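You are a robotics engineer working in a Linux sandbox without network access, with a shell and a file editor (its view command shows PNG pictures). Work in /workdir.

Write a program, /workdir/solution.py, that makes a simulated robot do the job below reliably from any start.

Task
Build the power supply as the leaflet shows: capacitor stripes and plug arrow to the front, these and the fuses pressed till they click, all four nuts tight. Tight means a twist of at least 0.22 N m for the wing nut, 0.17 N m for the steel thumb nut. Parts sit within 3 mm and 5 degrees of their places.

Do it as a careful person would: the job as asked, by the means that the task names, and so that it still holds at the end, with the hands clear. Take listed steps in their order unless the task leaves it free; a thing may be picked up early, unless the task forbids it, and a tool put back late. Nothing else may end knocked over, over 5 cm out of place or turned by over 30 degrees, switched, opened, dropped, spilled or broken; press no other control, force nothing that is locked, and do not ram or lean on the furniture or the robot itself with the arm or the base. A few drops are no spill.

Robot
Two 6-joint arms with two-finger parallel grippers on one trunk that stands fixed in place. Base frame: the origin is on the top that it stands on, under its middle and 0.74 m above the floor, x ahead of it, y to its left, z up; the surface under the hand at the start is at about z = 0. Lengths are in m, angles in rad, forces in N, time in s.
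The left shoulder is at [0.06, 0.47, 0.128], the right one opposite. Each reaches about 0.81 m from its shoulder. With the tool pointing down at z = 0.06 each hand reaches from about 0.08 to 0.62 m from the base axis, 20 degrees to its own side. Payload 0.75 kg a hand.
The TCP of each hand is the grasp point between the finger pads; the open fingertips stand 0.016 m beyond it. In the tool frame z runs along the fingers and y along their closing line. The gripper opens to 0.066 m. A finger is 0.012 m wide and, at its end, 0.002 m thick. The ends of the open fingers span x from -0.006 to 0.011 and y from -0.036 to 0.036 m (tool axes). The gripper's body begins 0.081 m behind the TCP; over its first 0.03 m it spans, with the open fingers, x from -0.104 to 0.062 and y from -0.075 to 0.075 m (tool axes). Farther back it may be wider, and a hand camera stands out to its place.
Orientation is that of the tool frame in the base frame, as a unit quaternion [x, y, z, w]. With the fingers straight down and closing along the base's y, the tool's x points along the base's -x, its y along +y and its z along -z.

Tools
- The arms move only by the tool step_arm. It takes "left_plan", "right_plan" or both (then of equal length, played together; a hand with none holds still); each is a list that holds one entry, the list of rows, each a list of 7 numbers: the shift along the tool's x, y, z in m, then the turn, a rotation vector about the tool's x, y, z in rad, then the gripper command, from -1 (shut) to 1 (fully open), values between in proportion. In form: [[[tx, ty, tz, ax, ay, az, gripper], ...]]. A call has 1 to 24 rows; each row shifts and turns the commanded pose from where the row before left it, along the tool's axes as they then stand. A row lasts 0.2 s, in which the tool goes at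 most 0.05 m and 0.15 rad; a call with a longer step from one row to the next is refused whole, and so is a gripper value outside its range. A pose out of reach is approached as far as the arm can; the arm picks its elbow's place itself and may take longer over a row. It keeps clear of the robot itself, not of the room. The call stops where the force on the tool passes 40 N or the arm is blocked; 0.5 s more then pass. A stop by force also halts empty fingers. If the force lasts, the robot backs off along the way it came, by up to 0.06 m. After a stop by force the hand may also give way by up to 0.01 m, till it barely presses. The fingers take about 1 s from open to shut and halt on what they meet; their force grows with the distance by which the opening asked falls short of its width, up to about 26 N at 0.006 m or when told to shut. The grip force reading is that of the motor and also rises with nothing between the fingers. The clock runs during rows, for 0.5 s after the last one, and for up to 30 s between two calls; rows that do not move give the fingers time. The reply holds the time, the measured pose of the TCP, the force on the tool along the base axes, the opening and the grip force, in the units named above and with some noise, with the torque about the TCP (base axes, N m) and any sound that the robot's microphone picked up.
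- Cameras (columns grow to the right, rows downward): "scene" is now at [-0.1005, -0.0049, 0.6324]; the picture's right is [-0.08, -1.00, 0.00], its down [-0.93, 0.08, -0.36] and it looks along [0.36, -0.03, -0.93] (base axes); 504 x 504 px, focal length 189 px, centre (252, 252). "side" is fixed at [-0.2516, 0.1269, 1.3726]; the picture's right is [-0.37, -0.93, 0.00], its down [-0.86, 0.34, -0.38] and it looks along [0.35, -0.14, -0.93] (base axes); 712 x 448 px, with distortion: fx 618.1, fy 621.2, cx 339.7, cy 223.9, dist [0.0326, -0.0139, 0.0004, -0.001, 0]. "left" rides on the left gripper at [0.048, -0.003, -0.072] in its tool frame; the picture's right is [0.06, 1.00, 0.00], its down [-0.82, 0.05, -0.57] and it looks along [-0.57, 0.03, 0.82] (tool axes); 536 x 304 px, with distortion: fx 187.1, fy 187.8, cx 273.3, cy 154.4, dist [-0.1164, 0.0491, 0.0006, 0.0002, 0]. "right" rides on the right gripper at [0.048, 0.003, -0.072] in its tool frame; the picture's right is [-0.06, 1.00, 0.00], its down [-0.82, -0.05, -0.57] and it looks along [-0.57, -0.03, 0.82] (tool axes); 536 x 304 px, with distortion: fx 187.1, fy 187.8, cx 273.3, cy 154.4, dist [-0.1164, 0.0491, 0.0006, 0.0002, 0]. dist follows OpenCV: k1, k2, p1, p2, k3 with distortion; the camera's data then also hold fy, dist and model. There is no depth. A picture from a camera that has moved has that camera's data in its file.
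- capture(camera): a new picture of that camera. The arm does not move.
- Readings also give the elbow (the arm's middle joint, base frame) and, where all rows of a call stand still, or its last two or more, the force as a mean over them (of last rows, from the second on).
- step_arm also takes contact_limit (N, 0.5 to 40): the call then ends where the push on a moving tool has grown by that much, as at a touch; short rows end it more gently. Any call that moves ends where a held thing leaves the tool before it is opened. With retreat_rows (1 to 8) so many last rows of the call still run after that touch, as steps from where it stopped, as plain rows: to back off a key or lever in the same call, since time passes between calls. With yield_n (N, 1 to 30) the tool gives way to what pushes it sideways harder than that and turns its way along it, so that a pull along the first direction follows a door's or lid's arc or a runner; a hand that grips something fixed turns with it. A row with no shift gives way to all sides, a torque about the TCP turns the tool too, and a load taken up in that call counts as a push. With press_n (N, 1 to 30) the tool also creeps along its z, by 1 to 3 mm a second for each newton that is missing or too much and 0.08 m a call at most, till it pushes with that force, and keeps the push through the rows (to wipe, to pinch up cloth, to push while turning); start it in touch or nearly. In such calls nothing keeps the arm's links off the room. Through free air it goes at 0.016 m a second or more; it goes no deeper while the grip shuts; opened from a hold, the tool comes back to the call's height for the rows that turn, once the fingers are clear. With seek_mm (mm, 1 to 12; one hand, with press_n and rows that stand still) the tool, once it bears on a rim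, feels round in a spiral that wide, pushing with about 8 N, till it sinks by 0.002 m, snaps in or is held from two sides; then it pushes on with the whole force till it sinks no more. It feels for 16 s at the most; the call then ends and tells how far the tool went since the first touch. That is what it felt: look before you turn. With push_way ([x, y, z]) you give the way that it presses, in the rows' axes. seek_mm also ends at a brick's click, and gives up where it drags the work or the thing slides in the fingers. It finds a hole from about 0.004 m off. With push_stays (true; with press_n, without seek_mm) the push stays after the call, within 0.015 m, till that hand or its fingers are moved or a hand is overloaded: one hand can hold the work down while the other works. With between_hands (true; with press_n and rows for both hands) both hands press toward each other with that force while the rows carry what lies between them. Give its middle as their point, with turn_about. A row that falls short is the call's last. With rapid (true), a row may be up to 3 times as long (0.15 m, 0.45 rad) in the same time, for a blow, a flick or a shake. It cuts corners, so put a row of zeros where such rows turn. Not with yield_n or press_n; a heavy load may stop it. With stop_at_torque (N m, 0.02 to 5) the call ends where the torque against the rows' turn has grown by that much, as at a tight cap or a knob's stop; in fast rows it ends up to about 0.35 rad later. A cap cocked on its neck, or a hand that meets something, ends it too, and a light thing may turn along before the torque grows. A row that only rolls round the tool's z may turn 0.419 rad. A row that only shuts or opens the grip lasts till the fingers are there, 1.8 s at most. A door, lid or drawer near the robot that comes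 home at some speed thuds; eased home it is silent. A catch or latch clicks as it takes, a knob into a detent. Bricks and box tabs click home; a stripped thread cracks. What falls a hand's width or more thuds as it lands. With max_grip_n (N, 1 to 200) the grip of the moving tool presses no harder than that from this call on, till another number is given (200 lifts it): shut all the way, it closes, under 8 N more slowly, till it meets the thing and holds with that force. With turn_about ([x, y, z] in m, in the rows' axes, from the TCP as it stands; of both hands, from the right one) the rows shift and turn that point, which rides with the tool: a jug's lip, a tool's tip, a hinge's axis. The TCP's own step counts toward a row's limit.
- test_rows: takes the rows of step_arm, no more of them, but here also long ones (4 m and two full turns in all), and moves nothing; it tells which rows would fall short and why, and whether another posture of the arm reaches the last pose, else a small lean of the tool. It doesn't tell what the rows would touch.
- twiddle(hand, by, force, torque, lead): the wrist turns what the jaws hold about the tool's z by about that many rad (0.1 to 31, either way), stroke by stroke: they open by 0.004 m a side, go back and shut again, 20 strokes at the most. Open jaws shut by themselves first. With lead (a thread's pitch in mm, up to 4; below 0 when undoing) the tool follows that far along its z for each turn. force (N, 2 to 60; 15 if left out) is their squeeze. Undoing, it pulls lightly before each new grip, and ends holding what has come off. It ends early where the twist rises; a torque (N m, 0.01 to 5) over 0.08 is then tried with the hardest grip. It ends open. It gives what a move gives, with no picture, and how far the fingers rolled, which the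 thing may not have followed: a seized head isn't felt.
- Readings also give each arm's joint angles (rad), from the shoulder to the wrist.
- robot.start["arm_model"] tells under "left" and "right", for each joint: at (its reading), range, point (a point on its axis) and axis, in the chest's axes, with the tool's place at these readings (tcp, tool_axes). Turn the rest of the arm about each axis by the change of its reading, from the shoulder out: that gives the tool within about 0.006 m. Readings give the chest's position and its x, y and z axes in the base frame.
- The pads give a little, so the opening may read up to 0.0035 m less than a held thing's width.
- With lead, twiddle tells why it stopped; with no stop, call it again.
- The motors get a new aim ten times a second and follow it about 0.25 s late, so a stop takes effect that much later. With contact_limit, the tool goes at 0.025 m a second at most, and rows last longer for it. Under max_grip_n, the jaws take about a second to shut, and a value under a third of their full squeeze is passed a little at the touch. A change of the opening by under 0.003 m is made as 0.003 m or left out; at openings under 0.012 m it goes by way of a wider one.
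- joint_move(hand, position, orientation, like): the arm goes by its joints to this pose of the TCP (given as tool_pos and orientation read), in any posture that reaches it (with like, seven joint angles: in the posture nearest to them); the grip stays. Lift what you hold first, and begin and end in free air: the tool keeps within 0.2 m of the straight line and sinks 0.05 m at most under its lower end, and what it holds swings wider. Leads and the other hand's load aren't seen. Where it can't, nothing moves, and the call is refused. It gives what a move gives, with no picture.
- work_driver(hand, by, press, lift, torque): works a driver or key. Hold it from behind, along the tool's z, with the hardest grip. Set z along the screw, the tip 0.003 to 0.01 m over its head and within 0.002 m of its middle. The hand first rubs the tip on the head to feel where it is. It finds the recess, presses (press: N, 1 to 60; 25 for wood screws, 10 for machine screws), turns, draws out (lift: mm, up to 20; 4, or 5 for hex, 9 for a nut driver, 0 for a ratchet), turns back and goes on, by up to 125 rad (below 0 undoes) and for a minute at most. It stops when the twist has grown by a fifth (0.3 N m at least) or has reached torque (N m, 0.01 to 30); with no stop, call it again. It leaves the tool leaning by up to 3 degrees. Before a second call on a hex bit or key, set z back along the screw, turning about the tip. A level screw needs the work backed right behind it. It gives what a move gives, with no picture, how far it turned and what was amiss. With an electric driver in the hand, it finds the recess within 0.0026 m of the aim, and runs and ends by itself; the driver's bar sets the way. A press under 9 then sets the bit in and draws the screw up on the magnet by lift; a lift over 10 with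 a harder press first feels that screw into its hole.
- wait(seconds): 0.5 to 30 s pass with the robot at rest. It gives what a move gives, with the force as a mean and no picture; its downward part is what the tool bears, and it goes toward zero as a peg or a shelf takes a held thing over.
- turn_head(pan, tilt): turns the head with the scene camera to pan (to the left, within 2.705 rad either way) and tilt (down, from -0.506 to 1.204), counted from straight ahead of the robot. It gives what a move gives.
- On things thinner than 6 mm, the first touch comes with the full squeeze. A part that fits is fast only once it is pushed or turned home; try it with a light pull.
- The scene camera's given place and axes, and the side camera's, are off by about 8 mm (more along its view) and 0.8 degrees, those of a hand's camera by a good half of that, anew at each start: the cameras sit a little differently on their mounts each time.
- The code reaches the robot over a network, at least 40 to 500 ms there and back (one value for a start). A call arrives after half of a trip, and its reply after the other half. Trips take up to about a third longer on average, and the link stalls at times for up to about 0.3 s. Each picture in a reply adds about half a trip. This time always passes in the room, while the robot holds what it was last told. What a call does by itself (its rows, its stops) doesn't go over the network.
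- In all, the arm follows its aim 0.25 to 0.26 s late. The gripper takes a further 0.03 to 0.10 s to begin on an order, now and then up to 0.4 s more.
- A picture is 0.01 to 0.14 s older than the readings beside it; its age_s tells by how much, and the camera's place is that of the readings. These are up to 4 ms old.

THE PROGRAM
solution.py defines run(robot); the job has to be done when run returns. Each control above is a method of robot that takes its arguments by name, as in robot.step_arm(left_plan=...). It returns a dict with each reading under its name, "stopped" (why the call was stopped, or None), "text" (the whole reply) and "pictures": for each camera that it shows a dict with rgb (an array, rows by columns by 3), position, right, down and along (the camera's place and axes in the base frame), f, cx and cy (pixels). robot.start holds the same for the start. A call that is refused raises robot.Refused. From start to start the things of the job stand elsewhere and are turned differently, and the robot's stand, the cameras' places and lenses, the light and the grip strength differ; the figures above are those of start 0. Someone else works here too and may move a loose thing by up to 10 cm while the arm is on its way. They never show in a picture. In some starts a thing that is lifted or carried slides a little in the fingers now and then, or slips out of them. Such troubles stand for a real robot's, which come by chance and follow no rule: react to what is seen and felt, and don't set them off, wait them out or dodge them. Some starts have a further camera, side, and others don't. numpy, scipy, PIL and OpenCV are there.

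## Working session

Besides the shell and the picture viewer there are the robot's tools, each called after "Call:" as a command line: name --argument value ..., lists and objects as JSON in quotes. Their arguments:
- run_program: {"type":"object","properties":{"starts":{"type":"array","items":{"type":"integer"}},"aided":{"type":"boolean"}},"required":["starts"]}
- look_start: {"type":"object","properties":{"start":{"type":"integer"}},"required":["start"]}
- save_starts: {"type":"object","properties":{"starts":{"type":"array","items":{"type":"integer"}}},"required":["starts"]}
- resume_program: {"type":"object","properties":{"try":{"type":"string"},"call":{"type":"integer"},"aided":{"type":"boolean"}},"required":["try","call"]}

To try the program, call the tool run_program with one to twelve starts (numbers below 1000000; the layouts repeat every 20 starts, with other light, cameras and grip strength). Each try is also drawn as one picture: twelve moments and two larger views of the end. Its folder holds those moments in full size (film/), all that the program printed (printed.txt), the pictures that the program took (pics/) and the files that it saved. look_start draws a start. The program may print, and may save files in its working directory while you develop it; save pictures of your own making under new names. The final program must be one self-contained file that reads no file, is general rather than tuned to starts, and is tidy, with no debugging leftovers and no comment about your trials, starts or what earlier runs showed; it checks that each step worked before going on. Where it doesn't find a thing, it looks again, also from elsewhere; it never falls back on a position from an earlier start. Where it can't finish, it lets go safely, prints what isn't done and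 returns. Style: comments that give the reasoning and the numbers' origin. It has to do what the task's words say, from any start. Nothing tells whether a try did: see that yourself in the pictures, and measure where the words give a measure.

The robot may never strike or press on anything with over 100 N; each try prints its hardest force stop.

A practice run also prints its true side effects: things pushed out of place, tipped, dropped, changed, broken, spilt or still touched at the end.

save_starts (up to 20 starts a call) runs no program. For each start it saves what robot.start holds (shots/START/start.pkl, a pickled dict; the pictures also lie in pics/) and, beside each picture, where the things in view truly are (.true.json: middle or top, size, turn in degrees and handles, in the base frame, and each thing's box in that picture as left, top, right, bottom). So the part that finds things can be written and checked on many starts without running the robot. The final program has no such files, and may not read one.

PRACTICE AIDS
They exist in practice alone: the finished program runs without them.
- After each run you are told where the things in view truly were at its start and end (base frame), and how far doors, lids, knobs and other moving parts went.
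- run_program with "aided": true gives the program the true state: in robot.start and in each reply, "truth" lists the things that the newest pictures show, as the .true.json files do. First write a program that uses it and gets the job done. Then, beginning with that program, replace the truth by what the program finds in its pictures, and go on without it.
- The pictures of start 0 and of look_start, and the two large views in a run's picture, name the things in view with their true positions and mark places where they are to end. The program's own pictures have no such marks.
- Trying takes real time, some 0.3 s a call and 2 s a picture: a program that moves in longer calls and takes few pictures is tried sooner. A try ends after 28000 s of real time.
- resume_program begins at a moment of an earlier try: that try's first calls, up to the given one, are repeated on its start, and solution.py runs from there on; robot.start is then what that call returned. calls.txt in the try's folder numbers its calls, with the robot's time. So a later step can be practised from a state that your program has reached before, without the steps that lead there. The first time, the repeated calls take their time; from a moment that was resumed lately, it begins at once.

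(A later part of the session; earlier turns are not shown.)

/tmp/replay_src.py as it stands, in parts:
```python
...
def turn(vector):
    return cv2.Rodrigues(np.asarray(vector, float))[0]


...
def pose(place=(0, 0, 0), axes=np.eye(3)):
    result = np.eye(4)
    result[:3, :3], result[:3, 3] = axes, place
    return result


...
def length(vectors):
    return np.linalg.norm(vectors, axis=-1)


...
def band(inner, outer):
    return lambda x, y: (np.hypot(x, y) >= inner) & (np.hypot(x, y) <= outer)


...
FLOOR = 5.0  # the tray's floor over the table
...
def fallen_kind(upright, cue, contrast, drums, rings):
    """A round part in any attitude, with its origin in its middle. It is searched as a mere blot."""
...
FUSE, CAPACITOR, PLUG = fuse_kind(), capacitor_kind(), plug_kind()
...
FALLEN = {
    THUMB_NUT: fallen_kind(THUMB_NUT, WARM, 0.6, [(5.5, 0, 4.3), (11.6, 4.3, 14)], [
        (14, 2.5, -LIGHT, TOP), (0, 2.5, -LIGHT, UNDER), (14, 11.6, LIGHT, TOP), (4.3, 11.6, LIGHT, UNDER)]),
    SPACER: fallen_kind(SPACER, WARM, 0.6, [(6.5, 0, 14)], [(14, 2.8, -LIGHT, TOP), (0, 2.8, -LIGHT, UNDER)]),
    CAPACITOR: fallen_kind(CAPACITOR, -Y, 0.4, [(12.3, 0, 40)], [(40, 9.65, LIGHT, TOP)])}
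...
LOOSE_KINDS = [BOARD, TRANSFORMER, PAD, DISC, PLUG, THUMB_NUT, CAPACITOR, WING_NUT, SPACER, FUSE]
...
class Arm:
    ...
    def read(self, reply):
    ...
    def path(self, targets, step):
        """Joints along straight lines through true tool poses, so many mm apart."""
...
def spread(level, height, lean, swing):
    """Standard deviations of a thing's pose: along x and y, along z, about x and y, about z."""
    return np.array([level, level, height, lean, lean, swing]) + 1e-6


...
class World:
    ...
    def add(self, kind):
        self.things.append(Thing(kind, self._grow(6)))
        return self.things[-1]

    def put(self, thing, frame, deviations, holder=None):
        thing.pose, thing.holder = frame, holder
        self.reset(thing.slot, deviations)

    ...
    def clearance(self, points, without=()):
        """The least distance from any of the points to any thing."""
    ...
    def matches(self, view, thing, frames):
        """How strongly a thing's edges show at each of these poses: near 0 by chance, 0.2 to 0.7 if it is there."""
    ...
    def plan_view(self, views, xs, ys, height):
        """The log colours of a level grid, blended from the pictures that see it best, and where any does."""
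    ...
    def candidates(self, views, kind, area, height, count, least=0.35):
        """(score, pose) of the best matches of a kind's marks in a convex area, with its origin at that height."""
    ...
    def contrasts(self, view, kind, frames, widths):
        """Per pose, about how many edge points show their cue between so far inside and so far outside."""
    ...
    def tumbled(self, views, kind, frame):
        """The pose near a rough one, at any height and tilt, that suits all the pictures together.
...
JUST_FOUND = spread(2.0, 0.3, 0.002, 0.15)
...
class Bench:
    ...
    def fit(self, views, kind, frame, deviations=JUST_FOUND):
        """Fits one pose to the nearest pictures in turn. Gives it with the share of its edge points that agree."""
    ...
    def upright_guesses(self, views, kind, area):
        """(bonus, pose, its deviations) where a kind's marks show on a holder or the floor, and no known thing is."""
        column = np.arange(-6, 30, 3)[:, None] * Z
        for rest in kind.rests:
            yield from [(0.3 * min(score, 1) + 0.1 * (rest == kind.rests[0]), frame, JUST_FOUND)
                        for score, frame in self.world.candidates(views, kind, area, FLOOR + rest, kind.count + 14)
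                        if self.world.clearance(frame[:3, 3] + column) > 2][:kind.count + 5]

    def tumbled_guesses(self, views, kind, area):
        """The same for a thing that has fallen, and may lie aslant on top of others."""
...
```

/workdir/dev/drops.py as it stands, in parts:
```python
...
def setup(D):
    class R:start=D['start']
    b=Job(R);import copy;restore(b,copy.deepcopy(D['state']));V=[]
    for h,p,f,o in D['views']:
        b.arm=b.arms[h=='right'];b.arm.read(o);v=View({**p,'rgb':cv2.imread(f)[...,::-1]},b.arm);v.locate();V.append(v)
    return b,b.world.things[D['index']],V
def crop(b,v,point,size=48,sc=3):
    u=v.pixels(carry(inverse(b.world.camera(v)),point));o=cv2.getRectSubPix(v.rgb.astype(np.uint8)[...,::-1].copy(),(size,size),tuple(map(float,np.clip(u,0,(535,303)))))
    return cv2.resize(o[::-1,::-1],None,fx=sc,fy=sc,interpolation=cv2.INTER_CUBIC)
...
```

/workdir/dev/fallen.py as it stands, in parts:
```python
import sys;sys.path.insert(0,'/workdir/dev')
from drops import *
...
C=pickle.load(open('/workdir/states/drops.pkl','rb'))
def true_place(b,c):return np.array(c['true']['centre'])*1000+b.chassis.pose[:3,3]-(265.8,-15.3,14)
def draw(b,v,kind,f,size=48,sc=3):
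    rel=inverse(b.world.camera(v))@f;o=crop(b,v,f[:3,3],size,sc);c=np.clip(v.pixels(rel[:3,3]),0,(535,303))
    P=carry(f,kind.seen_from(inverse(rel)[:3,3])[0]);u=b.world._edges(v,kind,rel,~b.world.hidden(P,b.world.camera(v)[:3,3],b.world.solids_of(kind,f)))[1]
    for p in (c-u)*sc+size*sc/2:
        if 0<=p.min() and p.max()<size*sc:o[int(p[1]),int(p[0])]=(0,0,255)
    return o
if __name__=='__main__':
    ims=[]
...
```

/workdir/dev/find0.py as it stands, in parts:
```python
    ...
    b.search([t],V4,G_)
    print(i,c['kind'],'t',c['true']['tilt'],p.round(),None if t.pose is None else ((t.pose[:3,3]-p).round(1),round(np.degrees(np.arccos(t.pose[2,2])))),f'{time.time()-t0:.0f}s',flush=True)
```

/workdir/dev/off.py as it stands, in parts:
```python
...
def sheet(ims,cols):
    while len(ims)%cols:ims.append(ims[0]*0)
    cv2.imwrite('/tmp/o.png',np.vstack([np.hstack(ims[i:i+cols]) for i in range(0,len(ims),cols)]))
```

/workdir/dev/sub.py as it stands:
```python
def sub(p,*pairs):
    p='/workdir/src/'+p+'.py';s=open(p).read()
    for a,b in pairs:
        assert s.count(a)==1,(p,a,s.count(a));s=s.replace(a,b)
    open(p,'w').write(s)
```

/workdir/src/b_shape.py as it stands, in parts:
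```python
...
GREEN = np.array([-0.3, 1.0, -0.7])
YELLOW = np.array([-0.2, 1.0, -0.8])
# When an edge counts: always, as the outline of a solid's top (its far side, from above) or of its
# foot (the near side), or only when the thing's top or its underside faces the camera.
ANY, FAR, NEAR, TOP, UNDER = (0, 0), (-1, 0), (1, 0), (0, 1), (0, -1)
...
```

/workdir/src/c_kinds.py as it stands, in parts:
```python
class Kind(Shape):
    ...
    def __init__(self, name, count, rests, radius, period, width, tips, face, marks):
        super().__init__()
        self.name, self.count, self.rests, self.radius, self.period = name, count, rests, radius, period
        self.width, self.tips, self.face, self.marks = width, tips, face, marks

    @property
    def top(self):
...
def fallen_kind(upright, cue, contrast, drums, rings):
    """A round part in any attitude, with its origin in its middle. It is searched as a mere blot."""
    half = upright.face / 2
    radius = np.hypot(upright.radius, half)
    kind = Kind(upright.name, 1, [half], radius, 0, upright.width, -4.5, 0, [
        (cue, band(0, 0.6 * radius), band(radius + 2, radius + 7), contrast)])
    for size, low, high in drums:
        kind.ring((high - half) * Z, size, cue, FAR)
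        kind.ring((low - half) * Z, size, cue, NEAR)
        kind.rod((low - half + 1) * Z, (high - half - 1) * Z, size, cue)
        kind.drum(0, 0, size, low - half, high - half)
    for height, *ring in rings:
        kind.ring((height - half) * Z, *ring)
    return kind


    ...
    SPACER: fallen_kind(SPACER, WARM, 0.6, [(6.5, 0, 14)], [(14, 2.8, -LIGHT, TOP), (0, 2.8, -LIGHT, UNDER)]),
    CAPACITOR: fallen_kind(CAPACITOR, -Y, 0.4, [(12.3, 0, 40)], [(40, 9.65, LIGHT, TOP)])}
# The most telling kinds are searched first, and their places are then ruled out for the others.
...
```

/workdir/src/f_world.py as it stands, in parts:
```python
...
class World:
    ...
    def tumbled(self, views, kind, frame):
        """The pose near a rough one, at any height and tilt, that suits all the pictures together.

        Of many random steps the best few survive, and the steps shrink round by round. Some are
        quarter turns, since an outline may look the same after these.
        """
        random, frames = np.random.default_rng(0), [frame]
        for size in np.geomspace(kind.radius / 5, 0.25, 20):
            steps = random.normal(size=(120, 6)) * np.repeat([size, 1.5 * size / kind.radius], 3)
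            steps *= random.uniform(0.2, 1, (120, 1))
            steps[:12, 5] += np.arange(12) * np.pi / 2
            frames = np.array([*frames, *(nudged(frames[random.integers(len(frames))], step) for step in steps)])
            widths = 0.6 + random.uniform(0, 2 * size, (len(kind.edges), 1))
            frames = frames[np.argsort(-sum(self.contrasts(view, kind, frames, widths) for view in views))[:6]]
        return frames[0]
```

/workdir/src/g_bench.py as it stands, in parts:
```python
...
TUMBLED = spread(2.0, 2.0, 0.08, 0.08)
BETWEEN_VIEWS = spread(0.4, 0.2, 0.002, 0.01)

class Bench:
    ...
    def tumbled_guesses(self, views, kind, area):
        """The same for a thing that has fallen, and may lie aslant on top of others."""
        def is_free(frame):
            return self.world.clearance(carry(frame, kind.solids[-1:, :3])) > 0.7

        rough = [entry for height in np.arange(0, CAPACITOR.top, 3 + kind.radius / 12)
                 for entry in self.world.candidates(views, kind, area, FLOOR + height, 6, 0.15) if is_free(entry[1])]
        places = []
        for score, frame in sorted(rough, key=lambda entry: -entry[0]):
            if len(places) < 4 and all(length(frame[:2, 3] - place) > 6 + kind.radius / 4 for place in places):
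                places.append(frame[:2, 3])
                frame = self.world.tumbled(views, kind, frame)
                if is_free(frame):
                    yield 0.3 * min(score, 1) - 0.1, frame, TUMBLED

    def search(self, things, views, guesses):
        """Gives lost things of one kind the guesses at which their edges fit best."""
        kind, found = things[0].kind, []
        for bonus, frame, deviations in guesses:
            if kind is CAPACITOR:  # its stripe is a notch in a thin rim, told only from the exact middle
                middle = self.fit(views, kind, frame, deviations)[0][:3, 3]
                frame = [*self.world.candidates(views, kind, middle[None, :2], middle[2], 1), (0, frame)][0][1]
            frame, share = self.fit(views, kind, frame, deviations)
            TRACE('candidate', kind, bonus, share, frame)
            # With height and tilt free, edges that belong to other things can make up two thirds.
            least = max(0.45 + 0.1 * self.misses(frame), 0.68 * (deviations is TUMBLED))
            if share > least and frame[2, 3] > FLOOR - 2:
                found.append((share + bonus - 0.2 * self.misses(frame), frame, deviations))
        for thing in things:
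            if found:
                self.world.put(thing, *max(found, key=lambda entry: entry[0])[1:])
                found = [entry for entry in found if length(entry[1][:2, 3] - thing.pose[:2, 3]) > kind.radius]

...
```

View /tmp/o.png

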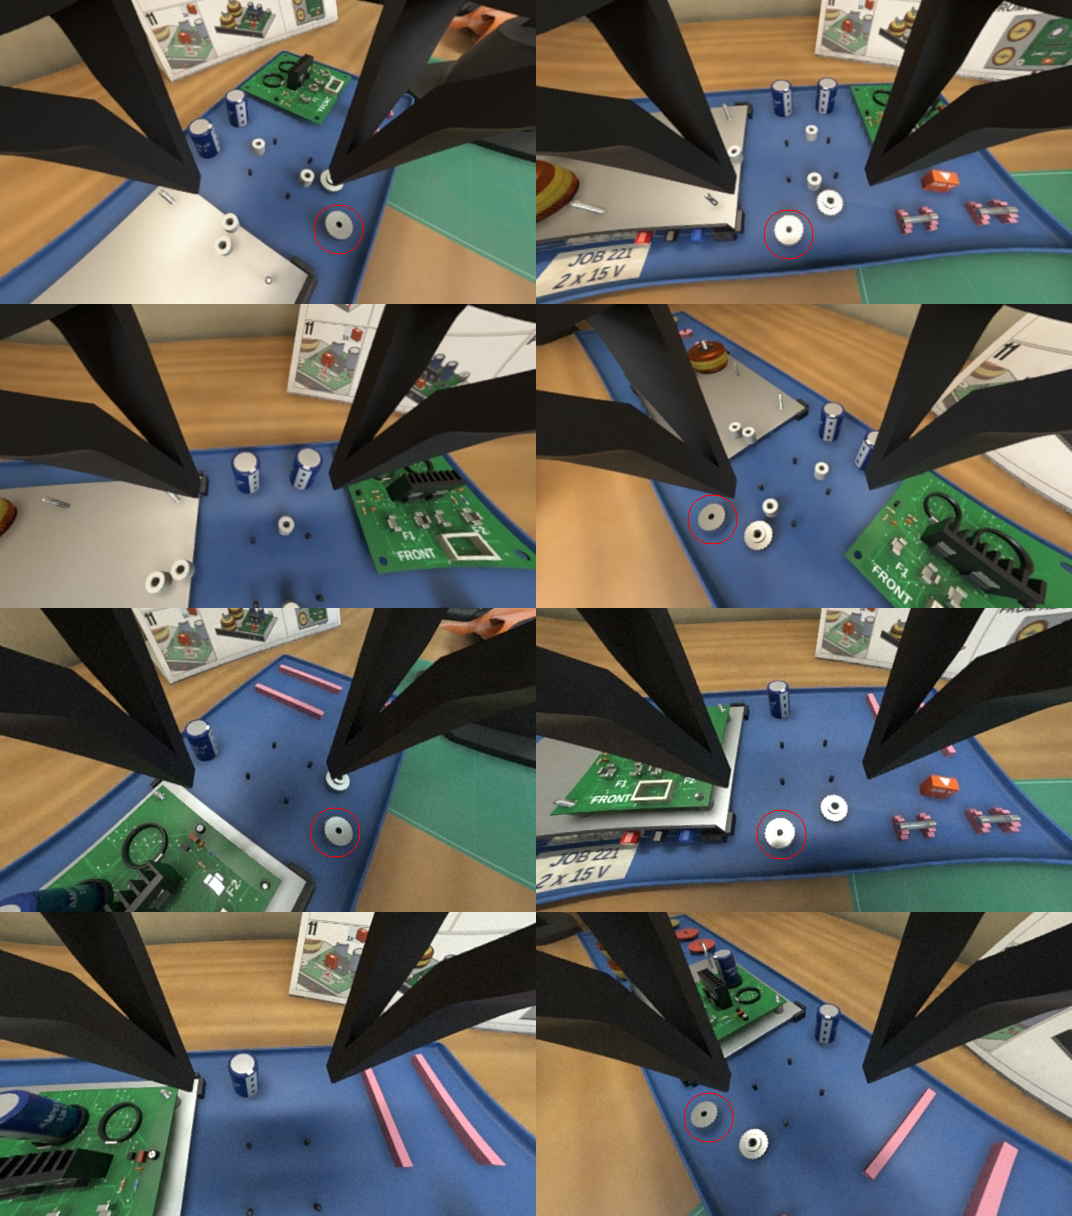

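```bash
cd /workdir && export OMP_NUM_THREADS=1 OPENBLAS_NUM_THREADS=1 && python3 - <<'E'
import sys;sys.path.insert(0,'dev')
from sub import sub
sub('f_world',
('''        """The pose near a rough one, at any height and tilt, that suits all the pictures together.
''','''        """(score, pose) of the pose near a rough one, at any height and tilt, that suits all the pictures together.
'''),
('''            widths = 0.6 + random''','''            lowest = (frames[:, 2, :3] @ kind.edges[:, :3].T).min(1)
            frames[:, 2, 3] = np.maximum(frames[:, 2, 3], FLOOR - 0.4 - lowest)
            widths = 0.6 + random'''),
('''        return frames[0]
''','''        return sum(self.contrasts(view, kind, frames[:1], 0.8)[0] for view in views), frames[0]
'''))
sub('g_bench',
('''                frame = self.world.tumbled(views, kind, frame)
''','''                frame = max((self.world.tumbled(views, kind, frame @ pose(axes=axes)) for axes in kind.attitudes),
                            key=lambda entry: entry[0])[1]
'''))
sub('b_shape' if 'self.width, self.tips, self.face' in open('src/b_shape.py').read() else 'c_kinds',
('''        self.width, self.tips, self.face, self.marks = width, tips, face, marks
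''','''        self.width, self.tips, self.face, self.marks = width, tips, face, marks
        self.attitudes = [np.eye(3)]
'''))
sub('c_kinds',
('''    for size, low, high in drums:
''','''    kind.attitudes += [turn(Y * np.pi), *(turn(Z * step * np.pi / 3) @ turn(Y * np.pi / 2) for step in range(6))]
    for size, low, high in drums:
'''))
E
cat > dev/find1.py <<'E'
import sys;sys.path.insert(0,'/workdir/dev')
from fallen import *
sq=np.array([[1, 1], [1, -1], [-1, -1], [-1, 1]]);ims=[]
for i,c in enumerate(C):
    if c['kind']!=sys.argv[1] or not c['true'] or len(sys.argv)>2 and str(i) not in sys.argv[2:]:continue
    b,t,V=setup(c);p=true_place(b,c);V4=V[:4];t0=time.time();K=FALLEN[t.kind];tilt=c['true']['tilt']
    shift=p-np.array(c['true']['centre'])*1000
    if i in (52,54):p=np.array({52:(198,-208,12),54:(198,-220,12)}[i]);tilt=180
    for o,k in zip(c['others'],[d['kind'] for d in C[:i] if d['run']==c['run'] and d['true']]):
        kk=next(x for x in LOOSE_KINDS if x.name==k);b.world.put(b.world.add(kk),pose(o+shift-Z*kk.top/2),JUST_FOUND)
    out=[]
    for bonus,f,d in b.tumbled_guesses(V4,K,t.last_place[:2]+120*sq):
        g,share=b.fit(V4,K,f,d);S=sum(b.world.contrasts(v,K,f[None],0.8)[0] for v in V4);m=np.mean([b.world.matches(v,type('T',(),dict(kind=K)),[f])[0] for v in V4])
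        hit=length(f[:2,3]-p[:2])<10
        out.append(f"{'*' if hit else ' '}b{bonus:.2f} S{S:.0f} sh{share:.2f} m{m:.2f} t{np.degrees(np.arccos(f[2,2])):.0f}"+(f" {(f[:3,3]-p).round()}" if hit else ''))
        if hit and tilt>5:ims+=[draw(b,v,K,f,*((72,2) if t.kind is CAPACITOR else (48,3))) for v in V[:5]]
    print(i,'t',tilt,f'z{p[2]:.0f}',' |'.join(out),f'{time.time()-t0:.0f}s',flush=True)
if ims:sheet(ims,10);import os;os.rename('/tmp/o.png','/tmp/o_'+sys.argv[1][:3]+'.png')
E
(timeout 560 python3 dev/find1.py "thumb nut" 0 10 23 24 34 52 1 11 > /tmp/a.txt 2>&1 &); timeout 560 python3 dev/find1.py "thumb nut" 53 54 58 59 68 42 43 69 > /tmp/b.txt 2>&1; sleep 5; cat /tmp/a.txt /tmp/b.txt
```

```text
0 t 153 z17  b0.20 S36 sh0.00 m0.03 t107 | b0.20 S37 sh0.00 m0.03 t109 | b0.19 S47 sh0.00 m0.03 t55 28s
1 t 0 z12  b0.20 S41 sh0.00 m0.02 t121 | b0.18 S31 sh0.00 m0.01 t86 28s
10 t 31 z14  b0.20 S44 sh0.00 m0.11 t85 | b0.20 S44 sh0.00 m0.04 t112 | b0.19 S41 sh0.00 m0.01 t95 30s
11 t 0 z12 *b0.20 S227 sh0.88 m0.49 t3 [-0.  0.  0.] | b0.20 S50 sh0.00 m0.05 t117 | b0.20 S48 sh0.00 m0.04 t117 | b0.20 S40 sh0.00 m0.01 t92 30s
23 t 90 z16 *b0.20 S113 sh0.12 m0.13 t122 [1. 1. 3.] | b0.19 S104 sh0.00 m0.07 t93 30s
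24 t 180 z12  b0.20 S37 sh0.00 m0.02 t112 | b0.20 S41 sh0.00 m0.03 t114 |*b0.15 S166 sh0.63 m0.28 t175 [0. 0. 1.] 29s
34 t 90 z25  b0.20 S34 sh0.00 m0.02 t102 | b0.20 S42 sh0.00 m0.03 t111 | b0.18 S35 sh0.41 m0.03 t62 29s
52 t 180 z12 *b0.20 S145 sh0.61 m0.30 t175 [1. 1. 1.] | b0.18 S56 sh0.00 m0.05 t116 | b0.18 S28 sh0.00 m0.00 t74 29s
42 t 0 z12  b0.18 S80 sh0.02 m0.07 t139 | b0.18 S52 sh0.00 m0.03 t125 29s
43 t 0 z12  b0.19 S48 sh0.00 m0.04 t54 | b0.18 S48 sh0.00 m0.04 t124 30s
53 t 180 z12  b0.20 S128 sh0.63 m0.26 t172 | b0.20 S37 sh0.42 m0.04 t88 | b0.19 S32 sh0.00 m0.01 t60 | b0.19 S52 sh0.00 m0.05 t112 29s
54 t 180 z12  b0.20 S40 sh0.00 m0.03 t58 |*b0.19 S155 sh0.59 m0.31 t176 [0. 1. 1.] | b0.18 S54 sh0.00 m0.04 t116 29s
58 t 180 z12  b0.20 S38 sh0.00 m0.03 t112 | b0.19 S39 sh0.00 m0.03 t130 |*b0.18 S167 sh0.60 m0.31 t175 [-2.  1.  1.] 30s
59 t 180 z12 *b0.20 S175 sh0.59 m0.29 t179 [-3.  1.  1.] | b0.18 S44 sh0.00 m0.05 t123 30s
68 t 180 z21  b0.20 S33 sh0.00 m0.01 t22 | b0.20 S43 sh0.00 m0.03 t113 | b0.19 S40 sh0.39 m0.03 t53 29s
69 t 0 z12  b0.20 S54 sh0.00 m0.05 t120 | b0.20 S29 sh0.00 m0.01 t85 |*b0.19 S183 sh0.84 m0.41 t9 [ 2. -1.  0.] | b0.18 S40 sh0.00 m0.01 t92 29s
```

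```bash
cd /workdir && export OMP_NUM_THREADS=1 OPENBLAS_NUM_THREADS=1 && python3 - <<'E'
import sys;sys.path.insert(0,'dev')
from sub import sub
sub('c_kinds',
('''def patch(half_x''','''def quarter(region, way):
    return lambda x, y: region(x, y) & (x * way[0] + y * way[1] > 0.7 * np.hypot(x, y))


def patch(half_x'''),
('''        (cue, band(0, 0.6 * radius), band(radius + 2, radius + 7), contrast)])
''','''        (cue, band(0, 0.55 * radius), quarter(band(radius, radius + 5), way), contrast) for way in (X, Y, -X, -Y)])
'''))
E
sed -i "s/if i in (52,54):p=np.array({52:(198,-208,12),54:(198,-220,12)}\[i\])/if i in (52,54):p=np.array({52:(198,-208,12),54:(198,-220,12)}[i])/" dev/find1.py
(timeout 570 python3 dev/find1.py "thumb nut" 0 10 23 24 34 52 53 58 68 1 42 43 > /tmp/a.txt 2>&1 &); timeout 570 bash -c 'python3 dev/find1.py spacer 21 30 31 33 65 66 20 38; python3 dev/find1.py capacitor' > /tmp/b.txt 2>&1; sleep 5; cat /tmp/a.txt /tmp/b.txt
```

```text
0 t 153 z17  b0.20 S47 sh0.00 m0.04 t54 | b0.06 S37 sh0.00 m0.03 t110 | b0.05 S36 sh0.00 m0.03 t107 29s
1 t 0 z12  b0.20 S44 sh0.00 m0.03 t59 | b0.17 S34 sh0.00 m0.02 t50 | b0.14 S42 sh0.00 m0.03 t59 | b0.14 S30 sh0.00 m0.01 t87 28s
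10 t 31 z14  b0.19 S41 sh0.00 m0.01 t94 27s
23 t 90 z16 *b0.19 S113 sh0.12 m0.13 t122 [1. 1. 3.] | b0.19 S103 sh0.00 m0.08 t95 28s
24 t 180 z12  b0.14 S54 sh0.00 m0.03 t53 |*b0.10 S167 sh0.63 m0.28 t173 [0. 0. 1.] 28s
34 t 90 z25  b0.06 S82 sh0.00 m0.10 t14 27s
20 t 180 z12 *b0.15 S49 sh0.93 m0.29 t177 [ 1. -1.  1.] | b0.06 S29 sh0.14 m0.10 t42 14s
21 t 90 z11 *b0.20 S22 sh0.00 m0.10 t133 [-2.  0. 34.] | b0.15 S52 sh0.24 m0.24 t126 | b0.12 S44 sh0.14 m0.08 t15 14s
30 t 90 z11  b0.18 S23 sh0.43 m0.06 t38 13s
31 t 90 z11  14s
33 t 90 z11  b0.20 S25 sh0.00 m0.02 t84 | b0.20 S25 sh0.00 m0.03 t96 | b0.20 S30 sh0.48 m0.03 t126 14s
38 t 0 z12  b0.19 S31 sh0.49 m0.10 t166 | b0.17 S33 sh0.60 m0.09 t165 | b0.13 S37 sh0.20 m0.10 t11 14s
65 t 90 z11 *b0.19 S25 sh0.11 m0.04 t140 [ 1. -0. 17.] | b0.18 S36 sh0.62 m0.12 t168 13s
66 t 90 z11  13s
2 t 90 z18  b0.20 S38 sh0.18 m0.12 t66 | b0.20 S40 sh0.20 m0.06 t82 | b0.13 S40 sh0.11 m0.10 t142 | b0.12 S44 sh0.00 m0.01 t2 15s
14 t 90 z18  b0.20 S39 sh0.00 m0.09 t75 | b0.20 S35 sh0.00 m0.03 t55 | b0.12 S32 sh0.23 m0.01 t75 15s
44 t 90 z18 *b0.13 S100 sh0.71 m0.33 t91 [ 2.  0. -0.] | b0.12 S50 sh0.00 m0.10 t96 15s
56 t 90 z17  b0.20 S56 sh0.31 m0.14 t111 | b0.20 S45 sh0.29 m0.03 t97 | b0.18 S34 sh0.00 m0.01 t104 | b0.11 S57 sh0.13 m0.05 t91 15s
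60 t 90 z18  b0.17 S39 sh0.10 m0.07 t93 | b0.08 S44 sh0.00 m0.02 t49 | b0.07 S38 sh0.07 m0.07 t60 | b0.07 S22 sh0.00 m0.03 t19 16s
```

```bash
cd /workdir && export OMP_NUM_THREADS=1 OPENBLAS_NUM_THREADS=1 && pkill -f find1.py; cat > dev/find2.py <<'E'
import sys;sys.path.insert(0,'/workdir/dev')
from fallen import *
sq=np.array([[1, 1], [1, -1], [-1, -1], [-1, 1]])
def case(i):
    c=C[i];b,t,V=setup(c);p=true_place(b,c);tilt=c['true']['tilt'];shift=p-np.array(c['true']['centre'])*1000
    if i in (52,53,54):p=np.array({52:(198,-208,12),53:p,54:(198,-220,12)}[i]);tilt=180
    for o,k in zip(c['others'],[d['kind'] for d in C[:i] if d['run']==c['run'] and d['true']]):
        kk=next(x for x in LOOSE_KINDS if x.name==k)
        if length((o+shift-p)[:2])>5:b.world.put(b.world.add(kk),pose(o+shift-Z*kk.top/2),JUST_FOUND)
    return b,t,V,p,tilt
if __name__=='__main__':
    ims=[]
    for i in (0,10,23,24,53,58,21,30,31,33,65,66,2,14,44,56,60,42):
        b,t,V,p,tilt=case(i);K=FALLEN[t.kind];h=FLOOR+K.rests[0];s=t.last_place
        xs,ys=np.arange(-120,120)+s[0],np.arange(-120,120)+s[1];col,cov=b.world.plan_view(V[:4],xs,ys,h);o=np.clip(np.exp(col)-12,0,255).astype(np.uint8)[...,::-1].copy()
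        L=[(sc,f) for sc,f in b.world.candidates(V[:4],K,s[:2]+120*sq,h,20,0.15) if b.world.clearance(f[None,:3,3])>2]
        for n,(sc,f) in enumerate(L[:6]):cv2.putText(o,str(n),(int(f[1,3]-ys[0])-3,int(f[0,3]-xs[0])+4),0,.4,(0,0,255))
        cv2.circle(o,(int(p[1]-ys[0]),int(p[0]-xs[0])),int(K.radius+5),(0,255,0));cv2.putText(o,str(i),(2,12),0,.4,(0,255,255));ims.append(o)
        print(i,K.name,' '.join(f"{'*' if length((f[:3,3]-p)[:2])<10 else ''}{sc:.2f}" for sc,f in L))
    sheet(ims,6)
E
python3 dev/find2.py
```

```text
0 thumb nut 0.51 *0.32 0.20 0.18 0.17 0.16 0.16
10 thumb nut *0.50 0.48 0.18 0.16 0.16 0.15
23 thumb nut *0.87 0.57 0.45 0.43 0.24 0.23 0.21 0.20 0.19 0.18
24 thumb nut *0.63 0.42
53 thumb nut 0.98 *0.65 0.60 0.43 0.21 0.20 0.16
58 thumb nut *0.87 0.49 0.20 0.19
21 spacer *1.07 0.39 0.30 0.15
30 spacer *0.93 0.35
31 spacer *0.56 0.46 0.39 0.36 0.21
33 spacer *0.98 0.45 0.36 0.35 0.22 0.21 0.18 0.16
65 spacer *0.96
66 spacer *0.69
2 capacitor 1.08 0.69 0.63 0.54 0.45 0.41 0.38 0.36 0.31 0.28 0.28 0.24 0.20 0.19
14 capacitor 1.39 0.99 0.72 0.68 0.45 0.43 0.42 0.37 0.37 0.31 0.31 0.30 0.29 0.22 0.22 0.21 0.20 0.18 0.18
44 capacitor 1.71 0.69 0.63 *0.55 0.45 0.44 0.35 0.29 0.28 0.26 0.25 0.25 0.21 0.20 0.19 0.16 0.15
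56 capacitor 1.39 0.69 0.68 0.59 0.55 0.48 0.40 0.32 0.31 0.29 0.28 0.24 0.19 0.19 0.17 0.16
60 capacitor 0.61 0.55 0.51 0.51 0.49 0.45 0.41 0.37 0.30 0.28 0.28 0.25 0.18 0.16 0.16
42 thumb nut *0.72 0.60 0.53 0.52 0.28
```

View /tmp/o.png

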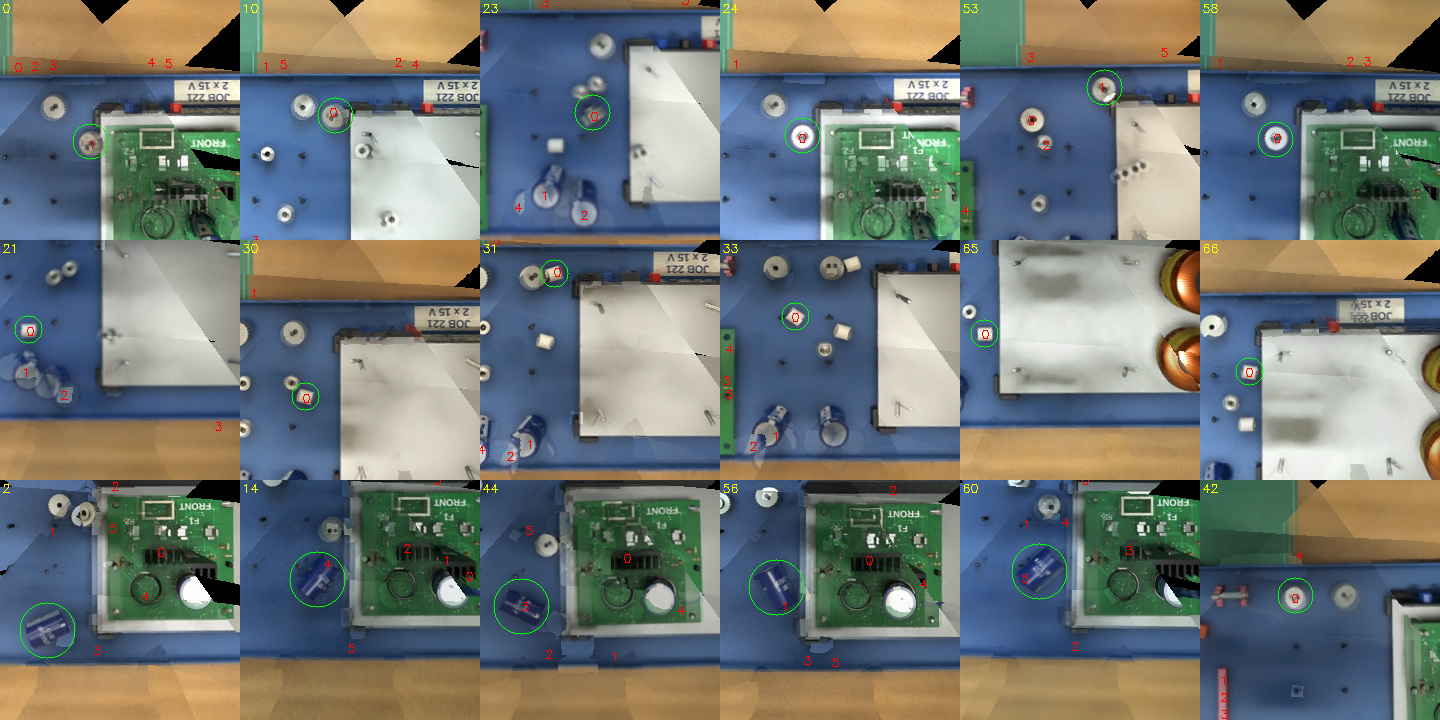

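```bash
cd /workdir && export OMP_NUM_THREADS=1 OPENBLAS_NUM_THREADS=1 && python3 - <<'E'
import sys;sys.path.insert(0,'dev')
from sub import sub
sub('g_bench',
('''                frame = max((self.world.tumbled(views, kind, frame @ pose(axes=axes)) for axes in kind.attitudes),
                            key=lambda entry: entry[0])[1]
''','''                frame = self.world.tumbled(views, kind, frame)[1]
'''),
('''    def search(self''','''    def tipped_guesses(self, views, kind, area):
        """The same for a round part that may have tipped over: the best blots are tried in all attitudes."""
        for bonus, frame, _ in list(self.upright_guesses(views, kind, area))[:3]:
            tries = [self.world.tumbled(views, kind, frame @ pose(axes=axes)) for axes in ATTITUDES]
            yield bonus, max(tries, key=lambda entry: entry[0])[1], TIPPED

    def search(self'''),
('''BETWEEN_VIEWS =''','''TIPPED = spread(1.0, 1.0, 0.08, 0.0)
ATTITUDES = [np.eye(3), turn(Y * np.pi), *(turn(Z * step * np.pi / 3) @ turn(Y * np.pi / 2) for step in range(6))]
BETWEEN_VIEWS ='''))
sub('b_shape' if 'self.width, self.tips, self.face' in open('src/b_shape.py').read() else 'c_kinds',
('''        self.attitudes = [np.eye(3)]
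''',''))
sub('c_kinds',
('''    kind.attitudes += [turn(Y * np.pi), *(turn(Z * step * np.pi / 3) @ turn(Y * np.pi / 2) for step in range(6))]
''',''),("fallen_kind(CAPACITOR, -Y, 0.4,","fallen_kind(CAPACITOR, VIOLET, 0.4,"))
sub('b_shape' if 'YELLOW = ' in open('src/b_shape.py').read() else 'a_base',("YELLOW = np.array([-0.2, 1.0, -0.8])\n","YELLOW = np.array([-0.2, 1.0, -0.8])\nVIOLET = np.array([1.2, -2.0, 0.8])\n"))
E
python3 dev/find2.py | grep capac
cat > dev/find1.py <<'E'
import sys;sys.path.insert(0,'/workdir/dev')
from find2 import *
ims=[]
for i in map(int,sys.argv[2:]):
    b,t,V,p,tilt=case(i);V4=V[:4];t0=time.time();K=FALLEN[t.kind];out=[]
    for bonus,f,d in b.tipped_guesses(V4,K,t.last_place[:2]+120*sq):
        g,share=b.fit(V4,K,f,d);S=sum(b.world.contrasts(v,K,f[None],0.8)[0] for v in V4);m=np.mean([b.world.matches(v,type('T',(),dict(kind=K)),[f])[0] for v in V4])
        hit=length(f[:2,3]-p[:2])<10
        out.append(f"{'*' if hit else ' '}S{S:.0f} sh{share:.2f} m{m:.2f} t{np.degrees(np.arccos(g[2,2])):.0f}"+(f" {(g[:3,3]-p).round()}" if hit else ''))
        if hit and tilt>5:ims+=[draw(b,v,K,g,*((72,2) if t.kind is CAPACITOR else (48,3))) for v in V[:5]]
    print(i,K.name[:3],'t',tilt,f'z{p[2]:.0f}',' |'.join(out),f'{time.time()-t0:.0f}s',flush=True)
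while len(ims)%10:ims.append(ims[0]*0)
if ims:cv2.imwrite(f'/tmp/o_{sys.argv[1]}.png',np.vstack([np.hstack(ims[i:i+10]) for i in range(0,len(ims),10)]))
E
(timeout 570 python3 dev/find1.py a 10 23 24 53 42 43 1 > /tmp/a.txt 2>&1 &); timeout 570 python3 dev/find1.py b 21 30 31 33 65 66 38 2 14 44 56 60 > /tmp/b.txt 2>&1; wait; sleep 15; cat /tmp/a.txt /tmp/b.txt
```

```text
2 capacitor *0.44 0.40 0.29 0.27 0.24 0.17
14 capacitor 1.10 0.45 *0.45 0.37 0.31 0.29 0.28 0.27 0.27 0.18 0.16
44 capacitor 1.60 0.67 *0.44 0.31 0.30 0.28 0.24 0.17 0.17 0.16
56 capacitor 1.63 0.63 0.43 *0.43 0.32 0.32 0.30 0.29 0.24 0.20 0.18 0.17 0.17
60 capacitor *0.41 0.30 0.30 0.29 0.25 0.22 0.17 0.16
10 thu t 31 z14 *S195 sh0.84 m0.34 t30 [-0. -0.  0.] | S45 sh0.00 m0.03 t110 13s
23 thu t 90 z16 *S113 sh0.12 m0.13 t123 [1. 1. 3.] | S59 sh0.00 m0.08 t142 | S63 sh0.00 m-0.00 t157 21s
24 thu t 180 z12 *S167 sh0.63 m0.29 t178 [0. 0. 0.] | S41 sh0.00 m0.03 t114 14s
53 thu t 180 z12  S128 sh0.61 m0.25 t175 |*S170 sh0.58 m0.29 t177 [ 1. -1.  0.] | S94 sh0.13 m0.12 t55 21s
21 spa t 90 z11 *S42 sh0.65 m0.27 t92 [0. 0. 1.] | S29 sh0.00 m-0.01 t109 6s
30 spa t 90 z11 *S101 sh0.75 m0.39 t90 [-1. -0.  2.] 3s
31 spa t 90 z11 *S92 sh0.60 m0.34 t90 [ 1. -0.  2.] | S26 sh0.00 m0.01 t96 | S20 sh0.00 m0.01 t97 10s
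33 spa t 90 z11 *S73 sh0.73 m0.33 t93 [-1. -1.  1.] | S33 sh0.00 m-0.01 t172 | S24 sh0.00 m0.00 t46 9s
65 spa t 90 z11 *S50 sh0.77 m0.27 t89 [ 1. -0.  2.] 3s
66 spa t 90 z11 *S79 sh0.65 m0.36 t96 [ 1. -0.  1.] 3s
38 spa t 0 z12  0s
2 cap t 90 z18 *S50 sh0.12 m0.11 t53 [ 3. -0.  9.] 4s
14 cap t 90 z18 *S48 sh0.59 m0.27 t89 [-0. -1. -1.] | S31 sh0.16 m0.03 t4 8s
44 cap t 90 z18  S39 sh0.00 m0.02 t73 4s
56 cap t 90 z17  S63 sh0.14 m0.04 t85 | S53 sh0.12 m0.04 t67 8s
60 cap t 90 z18 *S39 sh0.18 m0.26 t90 [-2. -0.  1.] 4s
```

```bash
cd /workdir && export OMP_NUM_THREADS=1 OPENBLAS_NUM_THREADS=1 && cat > /tmp/t.py <<'E'
import sys;sys.path.insert(0,'/workdir/dev')
from find2 import *
b,t,V,p,tilt=case(23);K=FALLEN[t.kind];print(C[23]['true'])
F=np.array([pose(p+(x,y,0),turn(Z*a)@turn(Y*np.pi/2)) for a in np.arange(36)*np.pi/18 for x in np.arange(-2,2.1,.5) for y in np.arange(-2,2.1,.5)])
S=sum(b.world.contrasts(v,K,F,0.8) for v in V);print(S.reshape(36,-1).max(1).round());f=F[S.argmax()];print([b.world.contrasts(v,K,f[None],0.8).round() for v in V])
print(b.fit(V[:4],K,f,TIPPED)[1],b.fit(V[4:],K,f,TIPPED)[1])
g=next(b.tipped_guesses(V[:4],K,t.last_place[:2]+120*sq))[1]
sheet([crop(b,v,p,48,4) for v in V]+[draw(b,v,K,f,48,4) for v in V]+[draw(b,v,K,g,48,4) for v in V],len(V))
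E
python3 /tmp/t.py
```

```text
{'name': 'steel thumb nut', 'centre': [0.256, -0.164, 0.016], 'size': [0.024, 0.023, 0.014], 'yaw': -61.0, 'tilt': 90, 'foot_top_z': [0.002, 0.031]}
[123. 127. 138. 151. 140. 116. 124. 118. 100.  83.  77.  70.  61.  60.  60.  61.  61.  73.  93. 105.  88.  86.  91. 106. 108. 103.  92.  73.  65.  70.  72.  67.  77.
  87. 104. 119.]
[array([15.]), array([19.]), array([21.]), array([24.]), array([24.]), array([26.]), array([21.])]
0.5459317585301837 0.5279503105590062
```

View /tmp/o.png

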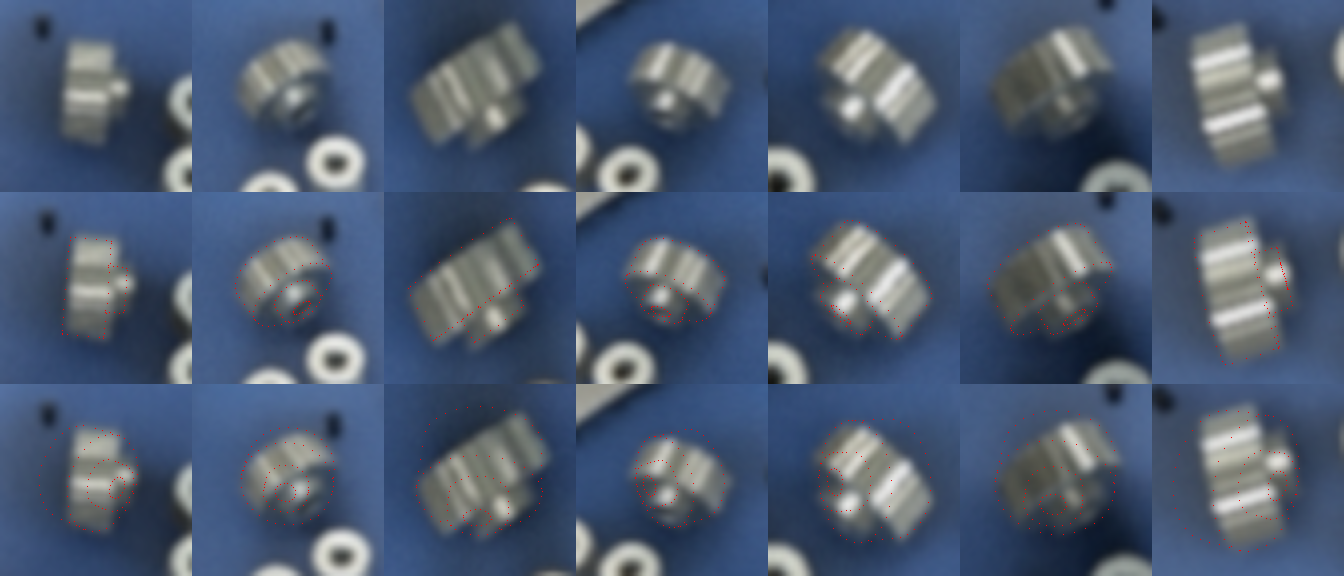

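```bash
cd /workdir && export OMP_NUM_THREADS=1 OPENBLAS_NUM_THREADS=1 && cat > /tmp/t.py <<'E'
import sys;sys.path.insert(0,'/workdir/dev')
from find2 import *
ims=[]
for i in (2,14,44,56,60):
    b,t,V,p,tilt=case(i);ims+=[crop(b,V[min(k,len(V)-1)],p,90,2) for k in range(7)]
sheet(ims,7)
E
python3 /tmp/t.py; for f in a_base b_shape c_kinds d_view e_arm f_world g_bench; do echo == $f; diff keep/src_023/$f.py src/$f.py | grep -c '^[<>]'; done; diff keep/src_023/f_world.py src/f_world.py; grep -n "ANY\b\|side" keep/src_023/b_shape.py
```

```text
== a_base
0
== b_shape
23
== c_kinds
26
== d_view
0
== e_arm
0
== f_world
8
== g_bench
10
146c146
<             member = kind.edges[keep, 14] == np.arange(kind.curves)[:, None]
---
>             member = kind.edges[keep, 13] == np.arange(kind.curves)[:, None]
287c287
<         """The pose near a rough one, at any height and tilt, that suits all the pictures together.
---
>         """(score, pose) of the pose near a rough one, at any height and tilt, that suits all the pictures together.
297a298,299
>             lowest = (frames[:, 2, :3] @ kind.edges[:, :3].T).min(1)
>             frames[:, 2, 3] = np.maximum(frames[:, 2, 3], FLOOR - 0.4 - lowest)
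300c302
<         return frames[0]
---
>         return sum(self.contrasts(view, kind, frames[:1], 0.8)[0] for view in views), frames[0]
6:# from the inner side of an edge to the outer one.
12:ANY, FAR, NEAR = 0, -1, 1  # an edge counts always, or only on the side away from / toward the camera
19:        self.edges = np.zeros((0, 15))  # point, tangent, outward, cue, rod radius, side, curve number
23:    def _curve(self, points, tangent, outward, cue, radius, side):
26:        rows[:, 9:] = *cue, radius, side, self.curves
30:    def line(self, a, b, outward, cue, side=ANY, radius=0.0):
33:        self._curve(points, unit(span), outward, cue, radius, side)
40:    def ring(self, middle, radius, cue, side=ANY):
43:        self._curve(middle + radius * outward, np.cross(Z, outward), outward, cue, 0, side)
45:    def frame(self, middle, half_x, half_y, cue, side=ANY, corner=1.5):
50:                self.line(centre - run, centre + run, sign * out, cue, side)
62:        radius, side = self.edges[:, 12:13], self.edges[:, 13]
67:        return point, outward, side * dot(eye - point, outward) >= 0
```

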